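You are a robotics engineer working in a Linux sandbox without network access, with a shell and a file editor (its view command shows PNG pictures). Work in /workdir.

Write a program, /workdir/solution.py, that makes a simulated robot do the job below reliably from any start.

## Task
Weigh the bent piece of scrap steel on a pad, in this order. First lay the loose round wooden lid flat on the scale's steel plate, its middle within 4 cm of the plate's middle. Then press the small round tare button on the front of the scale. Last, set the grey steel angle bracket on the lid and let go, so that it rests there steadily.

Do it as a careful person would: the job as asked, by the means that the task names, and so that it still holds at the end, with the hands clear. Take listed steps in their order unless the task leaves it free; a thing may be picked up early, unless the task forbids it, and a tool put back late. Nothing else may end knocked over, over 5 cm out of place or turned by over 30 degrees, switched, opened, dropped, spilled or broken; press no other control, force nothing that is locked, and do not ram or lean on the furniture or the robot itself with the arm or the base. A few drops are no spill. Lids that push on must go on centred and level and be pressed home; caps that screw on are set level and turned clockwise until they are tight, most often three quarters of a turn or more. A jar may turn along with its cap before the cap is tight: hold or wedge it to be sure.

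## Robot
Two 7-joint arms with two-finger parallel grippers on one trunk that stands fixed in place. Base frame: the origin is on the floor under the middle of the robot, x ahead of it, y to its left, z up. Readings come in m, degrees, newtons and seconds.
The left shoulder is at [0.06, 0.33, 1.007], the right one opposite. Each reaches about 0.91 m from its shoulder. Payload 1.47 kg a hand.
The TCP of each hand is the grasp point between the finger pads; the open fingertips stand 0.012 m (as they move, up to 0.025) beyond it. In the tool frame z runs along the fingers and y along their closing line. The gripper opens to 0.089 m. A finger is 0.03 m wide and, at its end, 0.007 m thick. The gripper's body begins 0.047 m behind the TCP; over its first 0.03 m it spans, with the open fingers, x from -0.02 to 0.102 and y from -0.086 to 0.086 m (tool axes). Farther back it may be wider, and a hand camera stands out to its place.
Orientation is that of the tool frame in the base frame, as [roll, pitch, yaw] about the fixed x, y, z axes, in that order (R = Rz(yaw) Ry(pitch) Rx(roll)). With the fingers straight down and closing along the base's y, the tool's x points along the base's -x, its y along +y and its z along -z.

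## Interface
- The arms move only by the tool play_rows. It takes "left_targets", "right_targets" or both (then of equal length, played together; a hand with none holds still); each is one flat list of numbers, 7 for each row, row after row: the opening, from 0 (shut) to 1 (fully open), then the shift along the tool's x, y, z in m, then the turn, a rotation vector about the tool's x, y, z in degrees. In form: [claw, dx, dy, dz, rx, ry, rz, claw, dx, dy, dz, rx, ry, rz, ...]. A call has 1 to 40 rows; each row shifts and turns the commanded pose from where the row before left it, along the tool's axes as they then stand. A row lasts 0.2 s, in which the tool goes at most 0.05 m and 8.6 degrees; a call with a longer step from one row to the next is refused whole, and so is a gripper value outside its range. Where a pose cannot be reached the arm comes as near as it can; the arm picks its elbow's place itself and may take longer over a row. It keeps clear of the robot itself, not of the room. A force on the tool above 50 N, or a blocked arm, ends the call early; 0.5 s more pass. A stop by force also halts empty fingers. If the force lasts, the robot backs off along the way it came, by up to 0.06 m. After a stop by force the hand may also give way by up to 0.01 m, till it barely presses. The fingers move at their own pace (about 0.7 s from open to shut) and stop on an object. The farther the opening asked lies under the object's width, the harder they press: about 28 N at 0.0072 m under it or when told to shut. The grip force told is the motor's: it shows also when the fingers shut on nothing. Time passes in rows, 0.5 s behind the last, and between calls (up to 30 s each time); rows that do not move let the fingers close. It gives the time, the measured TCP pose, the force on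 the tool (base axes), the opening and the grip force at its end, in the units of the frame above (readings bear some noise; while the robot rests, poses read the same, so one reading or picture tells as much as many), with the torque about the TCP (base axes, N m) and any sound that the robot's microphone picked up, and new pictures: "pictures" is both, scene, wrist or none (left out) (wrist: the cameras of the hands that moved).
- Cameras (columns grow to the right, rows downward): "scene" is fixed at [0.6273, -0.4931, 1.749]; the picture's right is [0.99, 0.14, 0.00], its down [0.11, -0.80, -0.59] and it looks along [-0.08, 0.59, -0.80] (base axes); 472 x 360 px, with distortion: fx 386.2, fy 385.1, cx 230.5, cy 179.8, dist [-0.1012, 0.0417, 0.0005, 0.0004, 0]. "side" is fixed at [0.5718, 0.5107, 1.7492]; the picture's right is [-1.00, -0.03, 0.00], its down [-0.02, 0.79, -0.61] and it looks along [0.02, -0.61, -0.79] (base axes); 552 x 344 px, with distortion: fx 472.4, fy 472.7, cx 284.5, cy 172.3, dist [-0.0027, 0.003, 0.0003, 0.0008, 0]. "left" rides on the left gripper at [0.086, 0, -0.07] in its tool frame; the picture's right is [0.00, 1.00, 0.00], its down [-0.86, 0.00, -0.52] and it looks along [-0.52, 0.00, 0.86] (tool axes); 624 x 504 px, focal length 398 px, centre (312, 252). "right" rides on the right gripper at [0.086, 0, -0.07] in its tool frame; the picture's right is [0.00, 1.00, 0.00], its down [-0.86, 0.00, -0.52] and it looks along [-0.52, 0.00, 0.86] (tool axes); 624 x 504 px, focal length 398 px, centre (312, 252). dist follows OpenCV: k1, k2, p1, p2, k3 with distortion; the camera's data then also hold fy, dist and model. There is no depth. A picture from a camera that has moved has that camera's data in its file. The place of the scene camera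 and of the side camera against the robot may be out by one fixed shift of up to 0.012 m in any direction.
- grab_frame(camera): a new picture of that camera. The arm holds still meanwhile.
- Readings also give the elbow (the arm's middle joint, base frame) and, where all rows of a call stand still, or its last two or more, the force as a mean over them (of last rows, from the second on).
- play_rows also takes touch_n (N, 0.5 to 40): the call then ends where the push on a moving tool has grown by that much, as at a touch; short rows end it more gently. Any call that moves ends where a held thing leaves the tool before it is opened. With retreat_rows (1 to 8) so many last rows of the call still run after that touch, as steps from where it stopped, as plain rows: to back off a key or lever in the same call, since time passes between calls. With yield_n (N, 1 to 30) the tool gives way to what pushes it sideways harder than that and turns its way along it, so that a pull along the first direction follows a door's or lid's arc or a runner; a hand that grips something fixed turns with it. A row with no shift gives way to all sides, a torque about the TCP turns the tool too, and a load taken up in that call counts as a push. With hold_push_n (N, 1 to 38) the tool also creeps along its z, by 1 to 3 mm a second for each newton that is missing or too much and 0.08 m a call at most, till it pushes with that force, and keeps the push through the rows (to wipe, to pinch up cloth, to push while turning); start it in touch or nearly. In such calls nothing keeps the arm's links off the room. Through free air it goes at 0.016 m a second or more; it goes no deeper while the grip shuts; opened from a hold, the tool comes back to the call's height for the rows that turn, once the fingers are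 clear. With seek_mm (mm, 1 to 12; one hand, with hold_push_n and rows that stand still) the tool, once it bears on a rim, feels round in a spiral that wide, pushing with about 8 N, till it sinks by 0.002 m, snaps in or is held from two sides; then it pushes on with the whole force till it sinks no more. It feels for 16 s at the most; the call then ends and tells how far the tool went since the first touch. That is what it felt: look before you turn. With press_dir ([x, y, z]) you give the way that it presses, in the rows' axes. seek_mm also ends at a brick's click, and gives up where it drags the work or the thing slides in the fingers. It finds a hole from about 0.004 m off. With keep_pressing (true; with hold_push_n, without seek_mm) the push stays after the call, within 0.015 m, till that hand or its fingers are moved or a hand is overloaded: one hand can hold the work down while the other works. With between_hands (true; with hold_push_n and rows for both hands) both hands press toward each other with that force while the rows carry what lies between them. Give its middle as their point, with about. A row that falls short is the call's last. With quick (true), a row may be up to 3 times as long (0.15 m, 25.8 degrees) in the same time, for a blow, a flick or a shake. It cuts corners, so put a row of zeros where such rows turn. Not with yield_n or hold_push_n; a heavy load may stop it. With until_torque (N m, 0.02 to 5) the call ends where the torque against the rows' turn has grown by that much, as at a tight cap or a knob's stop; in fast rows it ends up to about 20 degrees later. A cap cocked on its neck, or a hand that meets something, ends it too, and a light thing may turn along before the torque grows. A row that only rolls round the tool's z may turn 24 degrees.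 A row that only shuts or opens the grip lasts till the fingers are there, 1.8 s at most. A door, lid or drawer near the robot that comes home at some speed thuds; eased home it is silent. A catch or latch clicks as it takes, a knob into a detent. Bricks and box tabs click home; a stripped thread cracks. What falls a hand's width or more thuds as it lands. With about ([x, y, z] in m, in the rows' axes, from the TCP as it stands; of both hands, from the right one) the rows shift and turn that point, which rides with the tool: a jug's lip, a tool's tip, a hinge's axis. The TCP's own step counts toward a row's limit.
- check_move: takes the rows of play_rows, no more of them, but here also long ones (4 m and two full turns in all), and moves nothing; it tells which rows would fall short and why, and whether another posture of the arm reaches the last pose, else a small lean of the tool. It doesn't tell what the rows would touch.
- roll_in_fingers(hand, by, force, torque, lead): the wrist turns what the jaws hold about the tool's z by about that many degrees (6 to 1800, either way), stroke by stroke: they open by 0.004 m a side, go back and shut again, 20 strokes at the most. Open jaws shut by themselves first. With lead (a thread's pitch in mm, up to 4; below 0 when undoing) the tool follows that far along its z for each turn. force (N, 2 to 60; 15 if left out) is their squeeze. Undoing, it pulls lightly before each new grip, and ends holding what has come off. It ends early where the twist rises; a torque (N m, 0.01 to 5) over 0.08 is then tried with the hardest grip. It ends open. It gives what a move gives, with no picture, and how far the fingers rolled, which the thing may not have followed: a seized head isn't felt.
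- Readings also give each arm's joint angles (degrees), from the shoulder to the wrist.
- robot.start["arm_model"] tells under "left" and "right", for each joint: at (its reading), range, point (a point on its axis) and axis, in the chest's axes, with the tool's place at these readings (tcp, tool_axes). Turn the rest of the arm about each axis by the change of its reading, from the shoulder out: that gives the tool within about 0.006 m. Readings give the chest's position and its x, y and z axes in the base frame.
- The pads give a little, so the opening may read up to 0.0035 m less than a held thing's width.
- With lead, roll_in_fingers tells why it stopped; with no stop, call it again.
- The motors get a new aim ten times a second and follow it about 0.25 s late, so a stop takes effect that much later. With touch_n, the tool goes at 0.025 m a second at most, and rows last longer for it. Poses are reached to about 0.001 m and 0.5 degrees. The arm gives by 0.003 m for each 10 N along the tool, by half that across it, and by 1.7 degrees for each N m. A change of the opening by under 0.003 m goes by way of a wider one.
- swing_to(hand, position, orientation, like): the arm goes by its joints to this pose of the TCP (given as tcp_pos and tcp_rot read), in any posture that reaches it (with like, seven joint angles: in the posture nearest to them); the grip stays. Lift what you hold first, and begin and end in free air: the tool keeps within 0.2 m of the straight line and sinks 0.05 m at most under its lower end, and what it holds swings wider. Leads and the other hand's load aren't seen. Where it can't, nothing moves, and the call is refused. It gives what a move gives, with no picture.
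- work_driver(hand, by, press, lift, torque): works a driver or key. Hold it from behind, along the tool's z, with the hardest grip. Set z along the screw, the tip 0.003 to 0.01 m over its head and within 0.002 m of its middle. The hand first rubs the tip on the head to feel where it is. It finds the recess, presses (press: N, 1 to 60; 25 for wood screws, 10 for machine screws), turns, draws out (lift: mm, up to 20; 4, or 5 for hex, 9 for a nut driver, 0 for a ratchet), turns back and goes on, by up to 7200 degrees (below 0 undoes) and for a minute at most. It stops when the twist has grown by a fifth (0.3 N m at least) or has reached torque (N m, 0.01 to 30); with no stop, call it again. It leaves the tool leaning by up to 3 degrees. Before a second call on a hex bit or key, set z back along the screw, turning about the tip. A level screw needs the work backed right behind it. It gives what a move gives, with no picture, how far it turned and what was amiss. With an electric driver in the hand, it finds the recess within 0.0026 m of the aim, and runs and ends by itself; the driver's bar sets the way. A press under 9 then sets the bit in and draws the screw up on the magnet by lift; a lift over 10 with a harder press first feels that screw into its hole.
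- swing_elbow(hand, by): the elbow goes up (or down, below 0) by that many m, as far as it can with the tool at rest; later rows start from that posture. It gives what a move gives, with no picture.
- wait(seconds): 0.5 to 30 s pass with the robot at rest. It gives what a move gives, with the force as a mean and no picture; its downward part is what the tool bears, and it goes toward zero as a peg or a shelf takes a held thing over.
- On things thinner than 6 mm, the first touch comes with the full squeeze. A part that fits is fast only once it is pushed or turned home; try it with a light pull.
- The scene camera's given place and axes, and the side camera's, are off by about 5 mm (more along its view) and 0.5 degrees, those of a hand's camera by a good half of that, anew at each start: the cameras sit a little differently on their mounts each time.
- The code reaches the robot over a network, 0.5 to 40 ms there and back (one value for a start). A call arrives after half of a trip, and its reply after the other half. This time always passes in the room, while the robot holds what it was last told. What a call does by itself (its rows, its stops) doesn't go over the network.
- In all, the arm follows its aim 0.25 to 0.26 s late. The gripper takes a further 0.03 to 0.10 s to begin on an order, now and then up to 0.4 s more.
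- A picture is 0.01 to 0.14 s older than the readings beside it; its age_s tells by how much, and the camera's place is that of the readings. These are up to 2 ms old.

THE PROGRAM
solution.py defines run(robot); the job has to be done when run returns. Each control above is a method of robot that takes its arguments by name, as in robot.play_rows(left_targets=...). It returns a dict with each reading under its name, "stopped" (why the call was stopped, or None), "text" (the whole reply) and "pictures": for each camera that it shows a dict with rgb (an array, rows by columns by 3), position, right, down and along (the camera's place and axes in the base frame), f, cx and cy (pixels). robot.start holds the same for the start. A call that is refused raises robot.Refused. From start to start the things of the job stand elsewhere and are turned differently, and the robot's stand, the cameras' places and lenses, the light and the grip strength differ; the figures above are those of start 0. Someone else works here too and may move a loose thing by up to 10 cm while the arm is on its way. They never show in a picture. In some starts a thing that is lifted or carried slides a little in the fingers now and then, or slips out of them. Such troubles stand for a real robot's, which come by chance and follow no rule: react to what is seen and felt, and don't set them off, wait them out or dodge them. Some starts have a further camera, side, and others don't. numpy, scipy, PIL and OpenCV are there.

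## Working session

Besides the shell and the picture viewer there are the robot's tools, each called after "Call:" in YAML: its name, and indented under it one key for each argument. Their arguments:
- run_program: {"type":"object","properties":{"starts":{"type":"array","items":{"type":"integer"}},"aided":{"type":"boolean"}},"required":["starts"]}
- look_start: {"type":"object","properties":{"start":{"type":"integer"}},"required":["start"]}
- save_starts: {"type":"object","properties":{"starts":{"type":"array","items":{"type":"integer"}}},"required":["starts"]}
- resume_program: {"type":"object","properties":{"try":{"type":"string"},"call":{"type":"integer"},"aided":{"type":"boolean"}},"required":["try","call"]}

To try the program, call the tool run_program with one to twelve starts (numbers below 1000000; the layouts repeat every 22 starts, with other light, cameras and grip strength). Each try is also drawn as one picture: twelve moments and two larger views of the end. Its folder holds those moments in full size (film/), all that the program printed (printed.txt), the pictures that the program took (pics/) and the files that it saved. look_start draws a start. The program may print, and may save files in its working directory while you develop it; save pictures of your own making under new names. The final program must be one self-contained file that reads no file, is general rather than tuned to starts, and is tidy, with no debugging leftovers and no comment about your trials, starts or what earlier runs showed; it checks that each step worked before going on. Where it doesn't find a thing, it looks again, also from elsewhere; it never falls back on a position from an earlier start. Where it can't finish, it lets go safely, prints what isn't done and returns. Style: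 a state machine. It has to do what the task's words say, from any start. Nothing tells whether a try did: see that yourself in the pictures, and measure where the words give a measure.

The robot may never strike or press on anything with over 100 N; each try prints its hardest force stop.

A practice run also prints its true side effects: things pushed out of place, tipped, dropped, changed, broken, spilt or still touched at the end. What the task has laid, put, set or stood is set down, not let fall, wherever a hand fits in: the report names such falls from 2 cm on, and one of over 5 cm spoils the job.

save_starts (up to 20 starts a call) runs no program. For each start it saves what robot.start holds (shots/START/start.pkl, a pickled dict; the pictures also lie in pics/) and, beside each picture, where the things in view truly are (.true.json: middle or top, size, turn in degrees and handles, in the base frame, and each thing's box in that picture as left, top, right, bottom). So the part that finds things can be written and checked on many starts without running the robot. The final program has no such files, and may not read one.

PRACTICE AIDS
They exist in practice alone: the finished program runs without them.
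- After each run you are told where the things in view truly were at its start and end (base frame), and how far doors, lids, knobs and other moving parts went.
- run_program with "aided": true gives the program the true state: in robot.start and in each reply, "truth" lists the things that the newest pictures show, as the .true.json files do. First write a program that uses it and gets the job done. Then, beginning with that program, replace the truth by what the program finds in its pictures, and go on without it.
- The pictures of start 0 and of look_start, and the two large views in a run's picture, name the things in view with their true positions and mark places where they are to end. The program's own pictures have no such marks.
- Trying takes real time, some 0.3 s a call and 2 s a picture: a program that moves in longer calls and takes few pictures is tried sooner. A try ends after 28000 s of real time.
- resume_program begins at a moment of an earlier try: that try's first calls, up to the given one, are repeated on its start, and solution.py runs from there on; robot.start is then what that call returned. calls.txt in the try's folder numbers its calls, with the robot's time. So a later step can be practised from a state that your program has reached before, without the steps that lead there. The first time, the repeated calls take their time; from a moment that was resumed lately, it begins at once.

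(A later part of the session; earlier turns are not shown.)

View /workdir/dev/m.png

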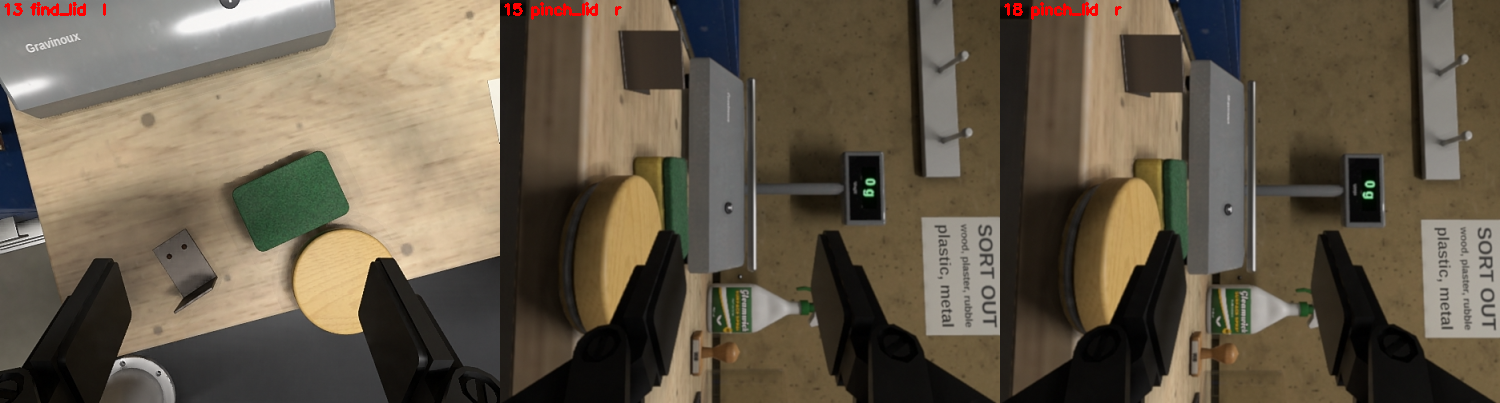

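```bash
cd /workdir/dev; ls -la parts; wc -l parts/*; cat parts/50_job.py
```

```text
total 104
drwxr-xr-x 2 agent agent  4096 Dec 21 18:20 .
drwxr-xr-x 6 agent agent  4096 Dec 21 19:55 ..
-rw-r--r-- 1 agent agent  4021 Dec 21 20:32 10_head.py
-rw-r--r-- 1 agent agent  3302 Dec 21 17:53 15_bracket.py
-rw-r--r-- 1 agent agent  5933 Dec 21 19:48 20_room.py
-rw-r--r-- 1 agent agent 17938 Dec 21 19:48 30_arm.py
-rw-r--r-- 1 agent agent  9885 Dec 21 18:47 40_view.py
-rw-r--r-- 1 agent agent  1931 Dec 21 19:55 42_lid.py
-rw-r--r-- 1 agent agent  4760 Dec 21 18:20 44_bench.py
-rw-r--r-- 1 agent agent  5243 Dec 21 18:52 46_steel.py
-rw-r--r-- 1 agent agent 25946 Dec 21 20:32 50_job.py
  128 parts/10_head.py
   79 parts/15_bracket.py
   99 parts/20_room.py
  326 parts/30_arm.py
  186 parts/40_view.py
   40 parts/42_lid.py
   88 parts/44_bench.py
   91 parts/46_steel.py
  525 parts/50_job.py
 1562 total


# ------------------------------------------------------------------------------------- the job

class Job:
    """The state machine: each state is a method that returns the next state, the last one None."""

    MOST_STEPS, MOST_TRIES = 120, 7               # states run in all; setbacks in any one state
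    OVERHANG_AT, OVERHANG_LEEWAY = 0.023, 0.005   # the lid's middle, inside the bench's edge
    LAID_AT, LAID_TILT = 0.024, 10.0              # the lid's middle, inside the plate's edge
    PINCH_OPENING, SLIDE_OPENING = 0.05, 0.02
    CLOSE_LOOK, WIDE_LOOK = 0.32, 0.42            # from the camera to what it looks at
    CENTRED, NEAR_ENOUGH = 0.018, 0.03            # the lid's middle, from the plate's

    def __init__(self, robot):
        self.robot = robot
        self.readings = dict(robot.start)
        self.arms = [Arm(robot, side, self.readings) for side in ("left", "right")]
        self.planner = Planner(self.arms)
        self.room = None
        self.first_views = []  # the pictures in which the lid and the bench's edge were found
        self.arm = None        # the arm at work; the other one is parked
        self.route = None
        self.entry = None      # arm and posture in which the latest route was begun
        self.unlucky = []      # entries after which something went wrong
        self.no_pinch = []     # spots at the bench's edge that no hand could get to
        self.put_back = None   # poses that take what the hand holds back to where it came from
        self.way_out = None    # pose that frees the open fingers, where it is not straight behind them
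        self.lid = None        # middle of the lid's underside
        self.bracket = None
        self.tared = False

    def run(self):
        state, steps, setbacks = self.survey, 0, Counter()
        while state:
            if steps >= self.MOST_STEPS or max(setbacks.values(), default=0) >= self.MOST_TRIES:
                state = self.give_up
            steps += 1
            try:
                state = state()
            except (Setback, self.robot.Refused, ValueError) as trouble:
                print(f"{state.__name__}: {trouble}")
                setbacks[state] += 1
                self.unlucky.append(self.entry)
                state = self.recover

    # ---- states

    def survey(self):
        """Finds the lid, and from it the height of the bench and its edge."""
        fixed = [name for name in ("scene", "side") if name in self.robot.start["pictures"]]
        views = [arm.picture() for arm in self.arms]
        views += [View(self.robot.grab_frame(camera=name)["pictures"][name]) for name in fixed]
        middle = np.mean([arm.shoulder for arm in self.arms], 0) + [0.5, 0, -0.1]
        levels = middle[2] + np.arange(-0.2, 0.201, 0.025)
        places = lid_candidates(views, middle, 0.55, levels, 0.006)[:1]
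        for place in places + [middle + [0, side, 0] for side in (-0.2, 0.2)]:
            views = self.look_at(at_height(place, max(place[2], middle[2])), 0.46, (0, -15, -30))
            sure, self.lid = see_lid(views, place, 0.3, levels)
            edge = sure and see_edge(views, self.lid)
            if edge:
                self.room = self.planner.room = Room(edge)
                self.first_views = views
                return self.find_scale
        raise Setback("the lid on the bench is not to be seen")

    def find_scale(self):
        """Finds the scale, then the things on the bench."""
        room = self.room
        middle = room.edge.to_base([0.28, 0, 0])
        rough = see_scale(self.first_views, middle, room.edge)
        places = [rough.to_base([-0.2, 0, -0.05])] if rough else []
        for place in places + [room.edge.to_base([0.25, side, 0.055]) for side in (0.22, -0.22, 0)]:
            views = self.look_at(place, self.WIDE_LOOK)
            room.scale = see_scale(views, place, room.edge)
            if room.scale:
                self.map_clutter(self.first_views + views)
                self.search(None, self.see_bracket)
                return self.find_lid
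        raise Setback("the scale is not to be seen")

    def find_lid(self):
        """Looks where the lid is and chooses the step that it needs."""
        inward = 0 if self.lid_on_plate else max(0.1 - self.room.edge.to_local(self.lid)[0], 0)
        if not self.search(self.lid + inward * self.room.edge.axes[:, 0], self.see_lid):
            raise Setback("the lid is not to be seen")
        if not self.lid_on_plate or self.lid_off_centre > self.NEAR_ENOUGH:
            self.tared = False
        if self.tared or self.bracket_off_bench:
            return self.find_bracket
        if self.lid_on_plate:
            return self.centre_lid if self.lid_off_centre > self.CENTRED else self.tare
        if abs(self.room.edge.to_local(self.lid)[0] - self.OVERHANG_AT) < self.OVERHANG_LEEWAY:
            return self.pinch_lid
        return self.slide_lid_to_edge

    def slide_lid_to_edge(self):
        """Slides the lid to a place at the bench's edge where a hand can pinch it."""
        self.mark_in_the_way(bracket=True)
        abreast, brink = self.room.edge.to_local(self.lid)[1], -self.room.edge.axes[:, 0]
        lanes = [self.room.lane(self.lid, self.room.edge.to_base([self.OVERHANG_AT, abreast + aside, 0]))
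                 for aside in np.linspace(-0.28, 0.28, 15)]
        best_cost, best_lane = np.inf, None
        for length, lane in sorted(lanes, key=lambda entry: entry[0]):
            cost = 10 * length + 4 * sum(np.linalg.norm(lane[-1] - spot) < 0.03 for spot in self.no_pinch)
            if cost + 1 < best_cost:
                cost += self.planner.least_cost(self.lid_routes(lane[-1]))
                cost += self.planner.least_cost(self.slide_routes(lane, brink))
                if cost < best_cost:
                    best_cost, best_lane = cost, lane
        if best_lane is None:
            raise Setback("there is no free way for the lid to the bench's edge")
        self.slide_lid(best_lane, brink)
        return self.find_lid

    def pinch_lid(self):
        """Takes the overhanging part of the lid by its two faces and lifts it."""
        self.mark_in_the_way(bracket=True)
        try:
            arm, (_, stand_off, pinch, *lift) = self.enter(self.lid_routes(self.lid))
        except NoWay:
            self.no_pinch.append(self.lid)
            return self.slide_lid_to_edge
        inward = self.room.edge.axes[:, 0]
        arm.move(stand_off.shifted(0.08 * UP))
        self.check_lid(0.55, from_above=False)
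        arm.move(stand_off)
        self.note("stand_off")
        self.way_out = stand_off
        arm.move(pinch.shifted(-0.012 * inward), step=0.01)
        if not arm.feel(0.026 * inward, 3):
            raise Setback("the bench's edge was not felt")
        self.note("felt edge")
        arm.shift(-0.003 * inward)
        arm.set_grip(0.0, 3)
        self.note("pinched")
        if not LID_HEIGHT - 0.006 < arm.opening < LID_HEIGHT + 0.005:
            raise Setback("the fingers did not get the lid")
        self.put_back = [pose.shifted(arm.aim.origin - pinch.origin) for pose in (*lift[2::-1], pinch)]
        arm.move(*self.put_back[2::-1], step=0.015)
        return self.lay_lid

    def lay_lid(self):
        """Lays the lid on the plate's front edge, far enough in to stay there."""
        arm, (*_, near, over, laid, out, away) = self.arm, self.route.poses
        self.note("lifted")
        arm.move(near, over)
        self.note("over")
        self.check_hold(LID_HEIGHT)
        if not arm.feel(laid.origin - over.origin - 0.015 * UP, 2.5):
            raise Setback("the plate was not felt under the lid")
        self.note("laid")
        arm.grip = arm.opening
        arm.set_grip(0.06, 6)
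        self.put_back, self.way_out = None, out
        self.lid = self.room.scale.to_base([self.LAID_AT - PLATE_DEPTH / 2, 0.03, 0])
        arm.move(out, step=0.01)
        self.way_out = None
        arm.move(away)
        return self.find_lid

    def centre_lid(self):
        """Slides the lid to the plate's middle."""
        self.mark_in_the_way()
        self.slide_lid([self.lid, self.room.scale.origin], -self.room.scale.axes[:, 0])
        return self.find_lid

    def tare(self):
        """Presses the button with the shut fingertips until it clicks."""
        self.mark_in_the_way(bracket=True)
        scale = self.room.scale
        button, normal = scale.to_base(BUTTON), scale.axes @ PANEL_NORMAL
        arm, (_, near, press, away) = self.enter(self.tare_routes())
        arm.move(near)
        seen = see_button(arm.picture(), scale)
        if seen is None:
            raise Setback("the tare button is not to be seen")
        arm.set_grip(0.0)
        arm.move(press.shifted(seen - button + 0.012 * normal), step=0.015)
        if not arm.feel(-0.024 * normal, 5):
            raise Setback("the tare button was not felt")
        self.tared = "click" in self.readings["text"]
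        self.tared |= "click" in arm.press(-normal, 9)
        self.note("pressed", picture=False)
        arm.move(near, away, step=0.02)
        if not self.tared:
            raise Setback("the tare button did not click")
        return self.find_bracket

    def find_bracket(self):
        """Looks where the bracket is. It belongs on the lid after the tare, and on the bench before it."""
        if not self.search(self.bracket and self.bracket.frame.origin, self.see_bracket, (20, -20, 30, 0)):
            raise Setback("the bracket is not to be seen")
        if self.tared:
            return self.check if self.bracket_on_lid else self.pick_bracket
        return self.pick_bracket if self.bracket_off_bench else self.find_lid

    def pick_bracket(self):
        """Grips the bracket to take it to the lid or, where that cannot be yet, to a free place on the bench."""
        self.mark_in_the_way()
        seats = [self.lid + LID_HEIGHT * UP] * self.tared + [self.room.free_place(self.bracket.frame.origin)]
        arm, (_, above, grasp, lifted, *_) = self.enter(*map(self.bracket_routes, seats))
        opening, width = self.route.opening, self.route.notes["width"]
        self.check_bracket()
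        arm.move(above)
        self.check_bracket()
        arm.set_grip(opening)
        if arm.feel(grasp.origin - arm.aim.origin, 3):
            arm.shift(0.001 * UP)
        short = arm.aim.origin - grasp.origin
        if short[2] > self.bracket.rest.corners[:, 2].max() - 0.018:
            raise Setback("the fingers met something on their way down")
        arm.set_grip(0.0, 4)
        self.note("gripped")
        self.check_hold(width)
        self.route.poses = [pose.shifted(short) for pose in self.route.poses]
        self.put_back = [lifted.shifted(short), arm.aim]
        arm.move(self.put_back[0], step=0.02)
        return self.set_bracket

    def set_bracket(self):
        """Lowers the bracket until it bears on its seat, and lets go."""
        arm, (*_, near, over, placed, out, away) = self.arm, self.route.poses
        width = self.route.notes["width"]
        self.note("lifted")
        arm.move(near)
        self.check_hold(width)
        self.check_lid(0.4)
        arm.move(over)
        self.check_hold(width)
        if not arm.feel(placed.origin - over.origin - 0.015 * UP, 2.5):
            raise Setback("nothing was felt under the bracket")
        self.note("placed")
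        arm.grip = arm.opening
        arm.set_grip(width + 0.03, 4)
        self.put_back = None
        self.bracket.frame.origin = self.route.notes["seat"]
        arm.move(out, step=0.015)
        arm.move(away)
        return self.find_bracket

    def check(self):
        """Makes sure that the bracket stays on the lid, and the lid in the plate's middle."""
        self.robot.wait(seconds=2)
        self.check_bracket()
        self.check_lid(0.5)
        return self.finish

    def finish(self):
        with suppress(Setback, self.robot.Refused):
            self.park(self.arm)
        print("Done: the lid is on the plate, the scale is tared and the bracket rests on the lid.")

    def recover(self):
        """Puts back what the hand holds, draws the hand out and looks afresh."""
        self.note("trouble")
        self.let_go()
        if self.room is None:
            return self.survey
        return self.find_lid if self.room.scale else self.find_scale

    def give_up(self):
        try:
            self.let_go()
        except (Setback, self.robot.Refused) as trouble:
            print(f"give_up: {trouble}")
        steps = ("laying the lid in the plate's middle", "pressing tare", "setting the bracket on the lid")
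        done = 2 if self.tared else int(self.lid_on_plate and self.lid_off_centre < 0.04)
        print("Not done: " + "; ".join(steps[done:]) + ".")

    # ---- what is known

    @property
    def lid_on_plate(self):
        return bool(self.room and self.room.scale) and self.lid[2] > self.room.top + PLATE_HEIGHT / 2

    @property
    def lid_off_centre(self):
        return float(np.linalg.norm(flat(self.lid - self.room.scale.origin)))

    @property
    def bracket_off_bench(self):
        return self.bracket is not None and self.bracket.frame.origin[2] > self.room.top + LID_HEIGHT / 2

    @property
    def bracket_on_lid(self):
        offset = self.bracket.frame.origin - self.lid
        return offset[2] > LID_HEIGHT / 2 and np.linalg.norm(flat(offset)) < 0.03

    def mark_in_the_way(self, bracket=False):
        self.room.posts = [(self.bracket.frame.origin, 0.038, LONG_LEG)] if bracket and self.bracket else []

    def check_hold(self, width):
        if not 0.4 * width < self.arm.opening < width + 0.006:
            raise Setback("the fingers do not hold it")

    def check_lid(self, least_support=0.7, from_above=True):
        """Makes sure that the lid is where it was, as far as the hand's camera shows it from here."""
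        fit = fit_lid([self.arm.picture()], self.lid, level_known=from_above)
        self.note(f"lid check {fit.seen} {fit.support:.2f} {((fit.values - self.lid) * 1000).round()}", False)
        moved = np.linalg.norm(fit.values - self.lid) > (0.009 if from_above else 0.015)
        if fit.seen >= 12 and (moved or fit.support < least_support):
            raise Setback("the lid is no longer where it was")

    def check_bracket(self):
        fit, seen = fit_bracket([self.arm.picture()], self.bracket)
        self.note(f"bracket check {fit.seen} {fit.support:.2f} {((seen.frame.origin - self.bracket.frame.origin) * 1000).round()} {seen.frame.heading - self.bracket.frame.heading:.1f}", False)
        if fit.seen >= 25 and (fit.support < 0.6 or np.linalg.norm(seen.frame.origin - self.bracket.frame.origin) > 0.007
                               or abs(wrap(seen.frame.heading - self.bracket.frame.heading)) > 8):
            raise Setback("the bracket is no longer where it was")

    # ---- routes

    def look_routes(self, point, distance, slants):
        routes = []
        for arm, swerve, slant in product(self.arms, (-40, 0, 40), slants):
            heading = heading_of(point - arm.shoulder) + swerve
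            axes = tool_axes(heading, CAMERA_TILT + slant)
            camera = point - distance * tool_axes(heading, slant)[:, 2]
            middle = Frame(camera - axes @ CAMERA_PLACE, axes)
            routes.append(Route(arm, [middle.shifted(side * distance * axes[:, 1]) for side in (-0.22, 0.22)],
                                FULL_OPENING, abs(slant) / 60))
        return routes

    def slide_routes(self, lane, brink):
        routes = []
        for arm, swerve, tilt in product(self.arms, (-100, -50, 0, 50, 100), (0, 25, 45, 60, 70)):
            axes = tool_axes(heading_of(lane[0] - arm.shoulder) + swerve, tilt)
            tips = np.array([-FINGER_WIDTH / 2 if tilt else 0, 0, tip_reach(self.SLIDE_OPENING)])
            on_lid = [Frame(point + LID_HEIGHT * UP - 0.008 * brink - axes @ tips, axes) for point in lane]
            routes.append(Route(arm, [on_lid[0].withdrawn(0.16), on_lid[0].shifted(0.04 * UP), *on_lid,
                                      on_lid[-1].withdrawn(0.14)], self.SLIDE_OPENING, tilt / 150))
        return routes

    def tare_routes(self):
        scale = self.room.scale
        button, normal = scale.to_base(BUTTON), scale.axes @ PANEL_NORMAL
        routes = []
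        for arm, lean, roll in product(self.arms, (0, -10, 10), (0, -45, 45)):
            axes = tool_axes(scale.heading, PANEL_SLOPE + lean, roll)
            press = Frame(button - tip_reach(0) * axes[:, 2], axes)
            routes.append(Route(arm, [press.shifted(gap * normal) for gap in (0.2, 0.07, 0.0, 0.2)], 0.0,
                                abs(lean) / 20 + abs(roll) / 90))
        return routes

    def lid_routes(self, spot):
        """From the pinch of a lid at this spot of the bench's edge to its release on the plate."""
        lid = level_frame(spot, self.room.edge.heading)
        inward = lid.axes[:, 0]
        out = self.room.edge.to_local(spot)[0] + 0.003
        laid = self.room.scale.compose(Frame(np.array([self.LAID_AT - PLATE_DEPTH / 2, 0.03,
                                                       LID_RADIUS * np.sin(np.radians(self.LAID_TILT))]),
                                             turn([0, 1, 0], self.LAID_TILT)))
        front = -self.room.scale.axes[:, 0]
        routes = []
        for arm, slant, roll in product(self.arms, (-62, -50, -35, -20, -10, 0, 10, 20, 35, 50, 62), (-90, 90)):
            axes, across = tool_axes(slant, 90, roll), np.sin(np.radians(slant))
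            tips = np.array([-out - FINGER_WIDTH / 2 * abs(across), 0.012 * across, LID_HEIGHT / 2 + 0.001])
            grasp = Frame(tips - tip_reach(LID_HEIGHT) * axes[:, 2], axes)
            pinch, lay = lid.compose(grasp), laid.compose(grasp)
            poses = [pinch.shifted(along * inward + up * UP) for along, up in
                     ((-0.04, 0.2), (-0.04, 0), (0, 0), (0, 0.028), (0.03, 0.05), (0.05, 0.13))]
            poses += [lay.shifted(back * front + up * UP) for back, up in
                      ((0.06, 0.04), (0, 0.018), (0, 0), (0.05, 0.01), (0.08, 0.16))]
            routes.append(Route(arm, poses, self.PINCH_OPENING, (slant / 45) ** 2))
        return routes

    def bracket_routes(self, seat):
        """From a grasp of the bracket to its release on this seat."""
        bracket = self.bracket
        clear = max(seat[2], bracket.frame.origin[2], self.room.top + self.room.LOW_THINGS) + 0.025
        routes = []
        for (point, closing, width), side, tilt in product(bracket.rest.grasps, (-90, 90), (5, 20, 35, 45, 55, 65)):
            axes = tool_axes(closing + side, tilt)
            grasp = Frame(point + tip_drop(axes, 0) * UP - 0.012 * flat(axes[:, 2]), axes)
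            pick = bracket.frame.compose(grasp)
            for arm, swerve in product(self.arms, (-25, 0, 25)):
                heading = heading_of(seat - arm.shoulder) + swerve - closing - side
                place = level_frame(seat, heading).compose(grasp)
                back = -unit(flat(seat - bracket.frame.origin) + 1e-6)
                poses = [pick.shifted(up * UP) for up in (0.2, 0.065, 0, clear - bracket.frame.origin[2])]
                poses += [place.shifted(0.03 * back + (clear - seat[2]) * UP), place.shifted(0.02 * UP), place,
                          place.withdrawn(0.06), place.withdrawn(0.15)]
                routes.append(Route(arm, poses, width + 0.028, 1.0 * (width > SHEET), dict(seat=seat, width=width)))
        return routes

    # ---- moves

    def park(self, arm):
        self.travel(arm, arm.parked)

    def travel(self, arm, posture, goal=None):
        if goal is None and np.abs(arm.posture - posture).max() < 0.15:
            return
        path = self.planner.swing_path(arm, posture)
        if path is None:
            raise NoWay(f"there is no free way for the {arm.side} arm")
        for stop in path[:-1]:
            arm.swing(stop)
        arm.swing(posture, goal)

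    def enter(self, *choices):
        """Brings a hand to the first pose of the best route that works; gives the arm and the poses.

        Each choice is a list of routes; a later one is taken only where the earlier ones are out of reach.
        """
        def price(candidate):
            cost, route, posture = candidate
            return cost + 2 * sum(arm is route.arm and np.abs(posture - tried).max() < 0.3
                                  for arm, tried in filter(None, self.unlucky))
        ranked = next(filter(None, map(self.planner.rank, choices)), [])
        self.note(f"n={len(ranked)} best={ranked[0][0] if ranked else 9:.1f}")
        for _ in range(min(len(ranked), 8)):
            _, route, posture = ranked.pop(np.argmin([price(candidate) for candidate in ranked]))
            self.entry = route.arm, posture
            try:
                for other in self.arms:
                    if other is not route.arm:
                        self.park(other)
                self.arm = route.arm
                self.travel(route.arm, posture, route.poses[0])
                if route.arm.can_follow(route.poses[1:]):
                    self.route = route
                    route.arm.grip = max(route.opening, 0.05)
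                    return route.arm, route.poses
                self.note("cannot follow", False)
            except (NoWay, self.robot.Refused) as trouble:
                self.note(f"enter {trouble}", False)
            self.unlucky.append(self.entry)
        raise NoWay("no hand can get there")

    def slide_lid(self, lane, brink):
        """Presses on the lid with the fingertips and takes it along a lane; keeps back from the brink."""
        arm, (_, above, *on_lid, away) = self.enter(self.slide_routes(lane, brink))
        self.check_lid()
        arm.move(above)
        self.check_lid()
        arm.set_grip(self.SLIDE_OPENING)
        arm.move(on_lid[0].shifted(0.018 * UP), step=0.01)
        if not arm.feel(-0.036 * UP, 2):
            raise Setback("the lid was not felt")
        self.check_lid()
        self.note("on lid", picture=False)
        arm.press(-UP, 6, [pose.origin for pose in on_lid[1:]])
        self.note("slid", picture=False)
        self.lid = lane[-1]
        arm.move(away)

    def let_go(self):
        """Sets down what the hand holds, if it can where it came from, and draws the hand back and up."""
        arm = self.arm
        if arm is None:
            return
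        self.readings.update(self.robot.wait(seconds=1))
        if self.put_back and arm.opening > 0.001:
            *way, down = self.put_back
            with suppress(Setback):
                arm.move(arm.aim.shifted(0.02 * UP), *way, down.shifted(0.015 * UP), step=0.02)
            arm.feel(min(down.origin[2] - arm.aim.origin[2] - 0.01, -0.01) * UP, 2.5)
        elif self.put_back:
            self.way_out = None
        arm.grip = arm.opening
        if arm.read("grasp_force") > 3:
            arm.set_grip(arm.opening + 0.028, 4)
        back = self.way_out or arm.aim.shifted(-0.04 * arm.aim.axes[:, 2])
        self.put_back = self.way_out = None
        if self.room and arm.aim.origin[2] < self.room.top + 0.25:
            with suppress(Setback):
                arm.move(back, Frame(at_height(back.origin, self.room.top + 0.27), back.axes), step=0.02)

    # ---- looks

    def look_at(self, point, distance, slants=(0, -15, 15, 30)):
        """Two pictures of a point, from places side by side."""
        arm, (_, second) = self.enter(self.look_routes(point, distance, slants))
        if arm.opening < FULL_OPENING - 0.005:
            arm.set_grip(FULL_OPENING)
        views = [arm.picture()]
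        arm.move(second)
        return views + [arm.picture()]

    def search(self, last_seen, see, slants=(0, -15, 15, 30)):
        """Looks for a thing where it was last, then all over the bench and the scale; tells whether it is seen.

        see(views, middle, reach) gives whether it is sure, and else a place that is worth a closer look, or None.
        """
        looks = [] if last_seen is None else [(last_seen, self.CLOSE_LOOK)]
        looks += [(self.room.scale.to_base(point), self.WIDE_LOOK) for point in
                  ([-0.32, 0.03, -PLATE_HEIGHT], [-0.3, -0.25, -PLATE_HEIGHT], [-0.08, 0, 0])]
        for place, distance in looks:
            with suppress(NoWay):
                for distance in (distance, self.CLOSE_LOOK):
                    sure, place = see(self.look_at(place, distance, slants), place, 0.6 * distance)
                    if sure:
                        return True
                    self.unlucky.append(self.entry)
                    if place is None:
                        break
        return False

    def see_lid(self, views, middle, reach):
        room = self.room
        levels = (room.top, room.scale.origin[2])
        sure, lid = see_lid(views, middle, reach, levels)
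        if sure:
            self.lid = at_height(lid, min(levels, key=lambda level: abs(level - lid[2])))
            if not self.lid_on_plate:
                abreast = room.edge.to_base([0, room.edge.to_local(lid)[1], 0])
                room.edge = fit_edge(views, Frame(abreast, room.edge.axes)) or room.edge
                self.map_clutter(views)
        return sure, lid

    def see_bracket(self, views, middle, reach):
        score, bracket = see_bracket(views, middle, reach, self.room, self.lid)
        if score > SURE:
            self.bracket = bracket
            if bracket.frame.origin[2] < self.room.top + PLATE_HEIGHT / 2:
                self.map_clutter(views)
        return score > SURE, bracket.frame.origin if score > LIKELY else None

    def map_clutter(self, views):
        bodies = [np.vstack([self.lid + LID_RADIUS * AROUND + z * UP for z in (0, LID_HEIGHT)])]
        if self.bracket:
            bodies.append(self.bracket.frame.to_base(self.bracket.rest.corners))
        self.room.map_clutter(views, bodies)
```

```bash
cd /workdir/dev; cat wrap.py; echo ------; cat inject.py; echo -----; cat modes.json
```

```text
import pickle, time, builtins, traceback
np.set_printoptions(precision=4, suppress=True, linewidth=160)
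NOTES=open('notes.txt','w')
def print(*a):
    builtins.print(*a,file=NOTES,flush=True)
    if not str(a[0]).startswith('  '): builtins.print(*a)
def tr(truth,name):
    for t in truth or []:
        if t['name']==name and t.get('size',[0.1])[0]>0.055: return t
def state_name():
    return '/'.join(f.name for f in traceback.extract_stack() if hasattr(Job,f.name) and f.name not in('run','picture','note'))
LOG=[]; TR={}
class Dev(Job):
    def note(self,tag,picture=True):
        a=self.arm
        if a: print(f"  {state_name()} {tag} t={self.readings['t']} {a.side} o={a.opening} F={a.read('wrist_force')} err={((a.pose.origin-a.aim.origin)*1000).round()}", [k for k in self.readings['text'].split('\n') if k.startswith('heard')] or '')
    def see_lid(self,*a):
        r=Job.see_lid(self,*a); t=TR.get('lid')
        self.note(f"LID {r} true {t and t['centre']} tilt {t and t['tilt']} edge {r[0] and self.room.edge.to_local(r[1])[0].round(4)}"); return r
    def see_bracket(self,*a):
        r=Job.see_bracket(self,*a); t=TR.get('steel angle bracket'); b=self.bracket
        self.note(f"BRK {r} {r[0] and (round(b.frame.heading),RESTS.index(b.rest))} true {t and (t['centre'],t['yaw'],t['tilt'])}"); return r
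    def enter(self,*c):
        r=Job.enter(self,*c); ax=r[1][0].axes
        self.note(f"tilt={np.degrees(np.arccos(min(1,-ax[2,2]))):.0f} hd={heading_of(ax[:,2]):.0f} w={self.route.notes.get('width')}"); return r
class Spy:
    def __init__(s,r): s.r=r; s.start=r.start; s.Refused=r.Refused; s.f=open('spy.txt','w')
    def __getattr__(s,n):
        def f(**k):
            a={x:(np.round(y,3).tolist() if not x.endswith('targets') else len(y)//7) if isinstance(y,list) else y for x,y in k.items()}
            h=k.get('hand') or ('left' if 'left_targets' in k else 'right')
            try: o=getattr(s.r,n)(**k)
            except s.Refused as e: builtins.print(n,a,'REFUSED',e,file=s.f,flush=True); raise
            builtins.print(n,a,'->',o.get('t'),o.get(h+'_tcp_pos'),o.get(h+'_opening'),o.get(h+'_joint angles'),[l for l in o['text'].split('\n') if not l.startswith(('left_','right_','chest','t:','left j','right j'))],file=s.f,flush=True)
            if n=='grab_frame' and k['camera'] in('left','right'):
                arm=s.job.arms[k['camera']=='right']; pic=dict(o['pictures'][arm.side]); rgb=pic.pop('rgb')
                LOG.append(dict(tag='',state=state_name(),t=s.job.readings['t'],side=arm.side,pic=pic,png=cv2.imencode('.png',rgb[...,::-1])[1],truth=o.get('truth'),opening=arm.opening,pose=(arm.pose.origin,arm.pose.axes)))
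                for nm in('lid','steel angle bracket'):
                    if tr(o.get('truth'),nm): TR[nm]=tr(o.get('truth'),nm)
            return o
        return f
def run(robot):
    spy=Spy(robot); job=spy.job=Dev(spy); t0=time.process_time()
    try: job.run()
    finally:
        pickle.dump(LOG,open('log.pkl','wb')); print('cpu',round(time.process_time()-t0),'mount',[round(a.camera.mount.support,2) for a in job.arms])
------

import os, json, fcntl
def next_mode():
    with open('/workdir/dev/modes.json','r+') as f:
        fcntl.flock(f,fcntl.LOCK_EX); m=json.load(f); f.seek(0); f.truncate(); json.dump(m[1:],f); return m[0] if m else {}
MODE=next_mode(); print('MODE',MODE)
def once(k): return MODE.pop(k,None)
_Dev=Dev
class Dev(_Dev):
    def slide_lid_to_edge(self):
        a=once('aside')
        if a is None: return Job.slide_lid_to_edge(self)
        self.mark_in_the_way(bracket=True); e=self.room.edge
        c,lane=self.room.lane(self.lid,e.to_base([self.OVERHANG_AT,e.to_local(self.lid)[1]+a,0])); print('lane',round(c,2))
        self.slide_lid(lane,-e.axes[:,0]); return self.find_lid
    def slide_lid(self,lane,brink):
        d=once('lid_off')
        if d: d=np.array([*d,0]); self.lid=self.lid+d; lane=[lane[0]+d,*lane[1:]]
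        Job.slide_lid(self,lane,brink)
    def pick_bracket(self):
        d=once('brk_off')
        if d: self.bracket.frame.origin=self.bracket.frame.origin+[*d,0]
        return Job.pick_bracket(self)
    def drop(self,share,start,goal):
        arm=self.arm; tw=Rotation.from_matrix(start.axes.T@goal.axes).as_rotvec()
        arm.move(Frame(start.origin+share*(goal.origin-start.origin),start.axes@Rotation.from_rotvec(tw*share).as_matrix()))
        arm.grip=arm.opening; arm.set_grip(arm.opening+0.03); arm.set_grip(0.0); self.note('dropped')
        raise Setback('test drop')
    def pinch_lid(self):
        if not once('early'): return Job.pinch_lid(self)
        job=self; mv=Arm.move
        def move(arm,*goals,**k):
            if job.put_back:
                Arm.move=mv; job.drop(1.0,arm.aim,goals[0])
            mv(arm,*goals,**k)
        Arm.move=move
        return Job.pinch_lid(self)
    def lay_lid(self):
        d=once('drop_lid')
        if d is not None: self.drop(d,self.arm.aim,self.route.poses[-5])
        if once('abort_lid'): self.arm.move(*self.route.poses[-5:-3]); raise Setback('test abort')
        return Job.lay_lid(self)
    def set_bracket(self):
        d=once('drop_brk')
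        if d is not None: self.drop(d,self.arm.aim,self.route.poses[-5])
        if once('abort_brk'): self.arm.move(*self.route.poses[-5:-3]); raise Setback('test abort')
        return Job.set_bracket(self)
    def bracket_routes(self,seat):
        if MODE.get('seat') and seat[2]>1: seat=self.room.scale.to_base([*once('seat'),-0.105])
        return Job.bracket_routes(self,seat)
-----
[]
```

```bash
cd /workdir/dev; cat parts/10_head.py parts/15_bracket.py parts/20_room.py
```

```text
"""Weigh the steel bracket on the wooden lid: lid on the plate, tare, bracket on the lid.

The lid is wider than the jaws open. It is therefore slid until it overhangs the bench's edge,
pinched there by its two faces, laid on the plate's front edge and slid to the plate's middle.
"""
from collections import Counter
from contextlib import suppress
from dataclasses import dataclass, field
from functools import cached_property
from itertools import product

import cv2
import numpy as np
from scipy import ndimage, optimize
from scipy.spatial.transform import Rotation

UP = np.array([0.0, 0.0, 1.0])

# Sizes of the things (m). The scale's frame has its origin in the middle of the plate's top,
# x from its front to its back, y to the left and z up.
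LID_RADIUS, LID_HEIGHT, LID_RIM = 0.05, 0.025, 0.014
PLATE_DEPTH, PLATE_WIDTH, PLATE_HEIGHT = 0.24, 0.32, 0.105
PANEL_FRONT, PANEL_WIDTH = -0.201, 0.298
PANEL_SLOPE = 30.7
PANEL_NORMAL = np.array([-np.sin(np.radians(PANEL_SLOPE)), 0.0, np.cos(np.radians(PANEL_SLOPE))])
BUTTON = np.array([-0.165, -0.06, -0.0395])
BUTTON_RADIUS = 0.0085
LONG_LEG, SHORT_LEG, BRACKET_WIDTH, SHEET = 0.06, 0.045, 0.04, 0.002

# The gripper (m).
FULL_OPENING, FINGER_WIDTH, FINGER_END = 0.0886, 0.03, 0.007
CAMERA_PLACE, CAMERA_TILT = np.array([0.086, 0.0, -0.07]), 31.2


class Setback(Exception):
    """A step did not go as intended; the state machine looks again and retries."""


class NoWay(Setback):
    """The planner found no free way, and nothing has moved."""


# ------------------------------------------------------------------------------------ geometry

def unit(v):
    return v / np.linalg.norm(v)


def flat(v):
    return np.array([v[0], v[1], 0.0])


def at_height(p, z):
    return np.array([p[0], p[1], z])


def direction(heading):
    return np.array([np.cos(np.radians(heading)), np.sin(np.radians(heading)), 0.0])


def heading_of(v):
    return float(np.degrees(np.arctan2(v[1], v[0])))


def wrap(angle):
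    return (angle + 180.0) % 360.0 - 180.0


def turn(axis, angle):
    return Rotation.from_rotvec(np.radians(angle) * np.asarray(axis, float)).as_matrix()


def angle_between(first, second):
    return float(np.degrees(Rotation.from_matrix(first.T @ second).magnitude()))


def tool_axes(heading, tilt, roll=0.0):
    """Fingers tilted from straight down toward the heading; at roll 0 the camera is on top."""
    return turn(UP, heading) @ turn([0, 1, 0], -tilt) @ np.diag([1.0, -1.0, -1.0]) @ turn(UP, roll)


def tip_reach(opening):
    """How far the fingertips stand beyond the TCP."""
    return float(np.interp(opening, [0, 0.025, 0.045, 0.065, FULL_OPENING],
                           [0.0235, 0.025, 0.024, 0.020, 0.012]))


def tip_drop(axes, opening):
    """How far the lowest corner of the fingertips lies under the TCP."""
    return (-tip_reach(opening) * axes[2, 2] + FINGER_WIDTH / 2 * abs(axes[2, 0])
            + (opening / 2 + FINGER_END) * abs(axes[2, 1]))


def solid_distance(*faces):
    """Distance from a convex solid, given the signed distances from its faces."""
    faces = np.stack(faces)
    return np.where(faces.max(0) > 0, np.linalg.norm(np.maximum(faces, 0), axis=0), faces.max(0))


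@dataclass
class Frame:
    origin: np.ndarray
    axes: np.ndarray

    def to_base(self, points):
        return np.asarray(points) @ self.axes.T + self.origin

    def to_local(self, points):
        return (np.asarray(points) - self.origin) @ self.axes

    def compose(self, other):
        return Frame(self.to_base(other.origin), self.axes @ other.axes)

    def shifted(self, offset):
        return Frame(self.origin + offset, self.axes)

    def withdrawn(self, height):
        """A hand's pose raised by that height and, as far as its fingers slant, drawn back."""
        return self.shifted(height * (UP - 0.7 * flat(self.axes[:, 2])))

    @property
    def heading(self):
        return heading_of(self.axes[:, 0])


def level_frame(origin, heading):
    return Frame(np.asarray(origin, float), turn(UP, heading))



# --------------------------------------------------------------------------------- the bracket

@dataclass(frozen=True, eq=False)
class Rest:
    """One way in which the bracket can lie, in a level frame under its middle.

    The corners are the long leg's end, the fold and the short leg's end, first of one side, then of the other.
    A grasp is (middle between the fingertips' lowest edges, heading of the closing line, width held).
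    """
    corners: np.ndarray
    grasps: tuple

    EDGES = np.array([(0, 3), (1, 4), (2, 5), (0, 1), (1, 2), (3, 4), (4, 5)])
    LONG, SHORT = 0, 2

    def on_leg(self, leg, shares):
        """Points of a leg, each given as shares of its length, from the fold, and of its width."""
        return self.corners[1] + np.asarray(shares) @ (self.corners[[leg, 4]] - self.corners[1])

    def hides(self, points, camera):
        """Which of these points lie behind a leg, as the camera sees them."""
        hidden = np.zeros(len(points), bool)
        for leg in (self.LONG, self.SHORT):
            length, width = self.corners[[leg, 4]] - self.corners[1]
            to_leg = np.linalg.inv([length, width, unit(np.cross(length, width))])
            start, stop = (points - self.corners[1]) @ to_leg, (camera - self.corners[1]) @ to_leg
            through = start + (stop - start) * start[:, 2:] / (start[:, 2:] - stop[2])
            hidden |= (start[:, 2] * np.sign(stop[2]) < -1e-4) & (np.abs(through[:, :2] - 0.5) < 0.55).all(1)
        return hidden

    @cached_property
    def outline(self):
        return along_lines(self.corners[self.EDGES], 0.004)

    @cached_property
    def faces(self):
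        shares = list(product((0.2, 0.5, 0.85), (0.25, 0.75)))
        return np.vstack([self.on_leg(leg, shares) for leg in (self.LONG, self.SHORT)])


def upright_rest(profile, grasps):
    return Rest(np.array([(x, y, z) for y in (-BRACKET_WIDTH / 2, BRACKET_WIDTH / 2) for x, z in profile]), grasps)


def standing_rest(lying, standing):
    end = lying / 2
    profile = [(-end, SHEET / 2), (end - SHEET / 2, SHEET / 2), (end - SHEET / 2, standing)]
    return upright_rest(profile if lying == LONG_LEG else profile[::-1],
                        (((end - SHEET / 2, 0, 0.01), 0, SHEET), ((end - 0.006, 0, 0.008), 90, BRACKET_WIDTH)))


def tent_rest():
    span = np.hypot(LONG_LEG, SHORT_LEG)
    ridge = LONG_LEG ** 2 / span - span / 2
    return upright_rest([(-span / 2, 0), (ridge, LONG_LEG * SHORT_LEG / span), (span / 2, 0)],
                        (((ridge - 0.004, 0, 0.008), 90, BRACKET_WIDTH),))


def sideways_rest(side):
    x, y = LONG_LEG / 2, side * SHORT_LEG / 2
    corners = np.array([corner for z in (0, BRACKET_WIDTH) for corner in ((-x, y, z), (x, y, z), (x, -y, z))])
    return Rest(corners, (((-0.008, y, 0.01), 90, SHEET),))


RESTS = (standing_rest(LONG_LEG, SHORT_LEG), standing_rest(SHORT_LEG, LONG_LEG), tent_rest(),
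         sideways_rest(1), sideways_rest(-1))


@dataclass
class Bracket:
    frame: Frame
    rest: Rest

    def shown(self, points, camera):
        """These points of the bracket in the base frame; NaN for those that it hides from the camera."""
        hidden = self.rest.hides(points, self.frame.to_local(camera))
        return np.where(hidden[:, None], np.nan, self.frame.to_base(points))

# ------------------------------------------------------------------------------------ the room

class Room:
    """What has been seen of the bench, the scale and the other things on the bench."""

    LOW_THINGS = 0.035
    HEIGHT_BY_DEPTH = ([0.17, 0.19, 0.26, 0.28], [LOW_THINGS, 0.1, 0.1, 0.28])
    FURNITURE_GAP = 0.075   # kept free beside the bench's ends
    CELL = 0.005

    def __init__(self, edge):
        self.edge = edge      # frame on the bench's front edge, x pointing into the bench
        self.scale = None
        self.posts = []       # (foot, radius, height) of the lid or the bracket, where they are in the way
        self.grid = level_grid(edge.origin, 0.8, self.CELL)
        self.wood = (abs(edge.to_local(self.grid)[..., :2] - [0.12, 0]) < [0.1, 0.25]).all(2)   # mostly bare bench
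        self.taken = np.zeros_like(self.wood)
        self.clutter = np.ones(self.taken.shape)   # distance from the things that are not to be touched

    @property
    def top(self):
        return self.edge.origin[2]

    def unlike_bench(self, view):
        """How unlike the bare bench each pixel is; NaN where the scale stands."""
        body = [(x, side * PLATE_WIDTH / 2, z) for side in (-1, 1) for x, top in
                ((PANEL_FRONT, -0.06), (-PLATE_DEPTH / 2, 0), (PLATE_DEPTH / 2 + 0.06, 0)) for z in (-PLATE_HEIGHT, top)]
        return view.unlike(np.vstack([self.edge.origin, self.grid[self.wood][::5]]), view.cover(self.scale.to_base(body), 4))

    def map_clutter(self, views, bodies):
        """Notes where no view shows the bare bench; the bodies, each given by points round it, do not count."""
        seen, bare, known = (np.zeros_like(self.taken) for _ in range(3))
        for view in views:
            unlike = view.at(self.grid, self.unlike_bench(view))
            seen |= ~np.isnan(unlike)
            bare |= unlike < 1
            for body in bodies:
                known |= view.at(self.grid, view.cover(body, 6).astype(np.float32)) > 0
        depth, side, _ = np.moveaxis(self.edge.to_local(self.grid), -1, 0)
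        self.wood = np.where(seen, bare & ~known & (abs(depth - 0.12) < 0.1), self.wood)
        on_bench = side[ndimage.binary_opening(self.wood, np.ones((8, 8)))]
        beyond_end = np.maximum(on_bench.min(initial=0) - side, side - on_bench.max(initial=0))
        possible = ~known & (depth > 0) & ((beyond_end < -0.005) | (beyond_end > self.FURNITURE_GAP))
        self.taken = ndimage.binary_opening(np.where(seen, ~bare, self.taken) & possible, np.ones((4, 4)))
        self.clutter = np.ones(depth.shape)
        if self.taken.any():
            self.clutter = self.CELL * (ndimage.distance_transform_edt(~self.taken) - 0.5)

    def clutter_gap(self, points):
        """Distance from the loose things; those at the back of the bench are taken to be tall."""
        cells = np.moveaxis(points - self.grid[0, 0], -1, 0)[:2] / self.CELL
        height = np.interp(self.edge.to_local(points)[..., 0], *self.HEIGHT_BY_DEPTH)
        gap = solid_distance(ndimage.map_coordinates(self.clutter, cells, order=1, cval=1.0),
                             points[..., 2] - self.top - height)
        for foot, radius, height in self.posts:
            aside = np.linalg.norm(points[..., :2] - foot[:2], axis=-1) - radius
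            gap = np.minimum(gap, solid_distance(aside, points[..., 2] - foot[2] - height))
        return gap

    def scale_gap(self, points):
        local = self.scale.to_local(points)
        x, y, z = np.moveaxis(local, -1, 0)
        plate = solid_distance(abs(x) - PLATE_DEPTH / 2, abs(y) - PLATE_WIDTH / 2, z)
        panel = solid_distance(PANEL_FRONT - x, x, abs(y) - PANEL_WIDTH / 2, z, (local - BUTTON) @ PANEL_NORMAL + 0.003)
        button = np.linalg.norm(local - BUTTON, axis=-1) - BUTTON_RADIUS - 0.004
        display = solid_distance(0.1 - x, abs(y) - 0.11, z - 0.33)
        return np.minimum.reduce([plate, panel, button, display])

    def gap(self, points, wary=False):
        """Distance from everything; when wary, the whole bench counts as covered with low things."""
        x, _, z = np.moveaxis(self.edge.to_local(points), -1, 0)
        gaps = [solid_distance(-x, z), self.clutter_gap(points)]
        if wary:
            gaps.append(solid_distance(0.02 - x, z - self.LOW_THINGS))
        if self.scale is not None:
            back = self.edge.to_local(self.scale.to_base([0.18, 0, 0]))[0]
            gaps += [self.scale_gap(points), back - x]
        return np.minimum.reduce(gaps)

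    def free_place(self, near):
        """A place on the bare bench with room all round it, not far from this point."""
        room = np.minimum(self.CELL * ndimage.distance_transform_edt(self.wood), self.scale_gap(self.grid) - 0.03)
        merit = np.minimum(room, 0.08) - 0.05 * np.linalg.norm(self.grid - near, axis=2)
        return self.grid[np.unravel_index(merit.argmax(), merit.shape)]

    def lane(self, start, goal):
        """Cost and corners of a short way for the lid over the bench; at the worst it grazes a loose thing."""
        steps = np.arange(-0.16, 0.161, 0.01)
        corners = (start + goal) / 2 + np.array(list(product(steps, steps, [0])))
        corners = corners[self.edge.to_local(corners)[:, 0] > self.edge.to_local(goal)[0]]
        corners = np.vstack([(start + goal) / 2, corners])
        ways = np.concatenate([np.linspace(start, corners, 20), np.linspace(corners, goal, 20)])
        gaps = np.minimum(self.clutter_gap(ways), self.scale_gap(ways) - 0.01) - LID_RADIUS
        overlap = np.maximum(min(gaps[0, 0], 0) - gaps.min(0), -gaps[-1]).clip(0)
        cost = (np.linalg.norm(np.diff(ways, axis=0), axis=2).sum(0) + 0.01 * (np.arange(len(corners)) > 0)
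                + 0.15 * np.clip(1 - gaps / 0.02, 0, 1).mean(0) + np.where(overlap < 0.012, 30 * overlap, np.inf))
        best = cost.argmin()
        return cost[best], [start, corners[best], goal] if best else [start, goal]
```

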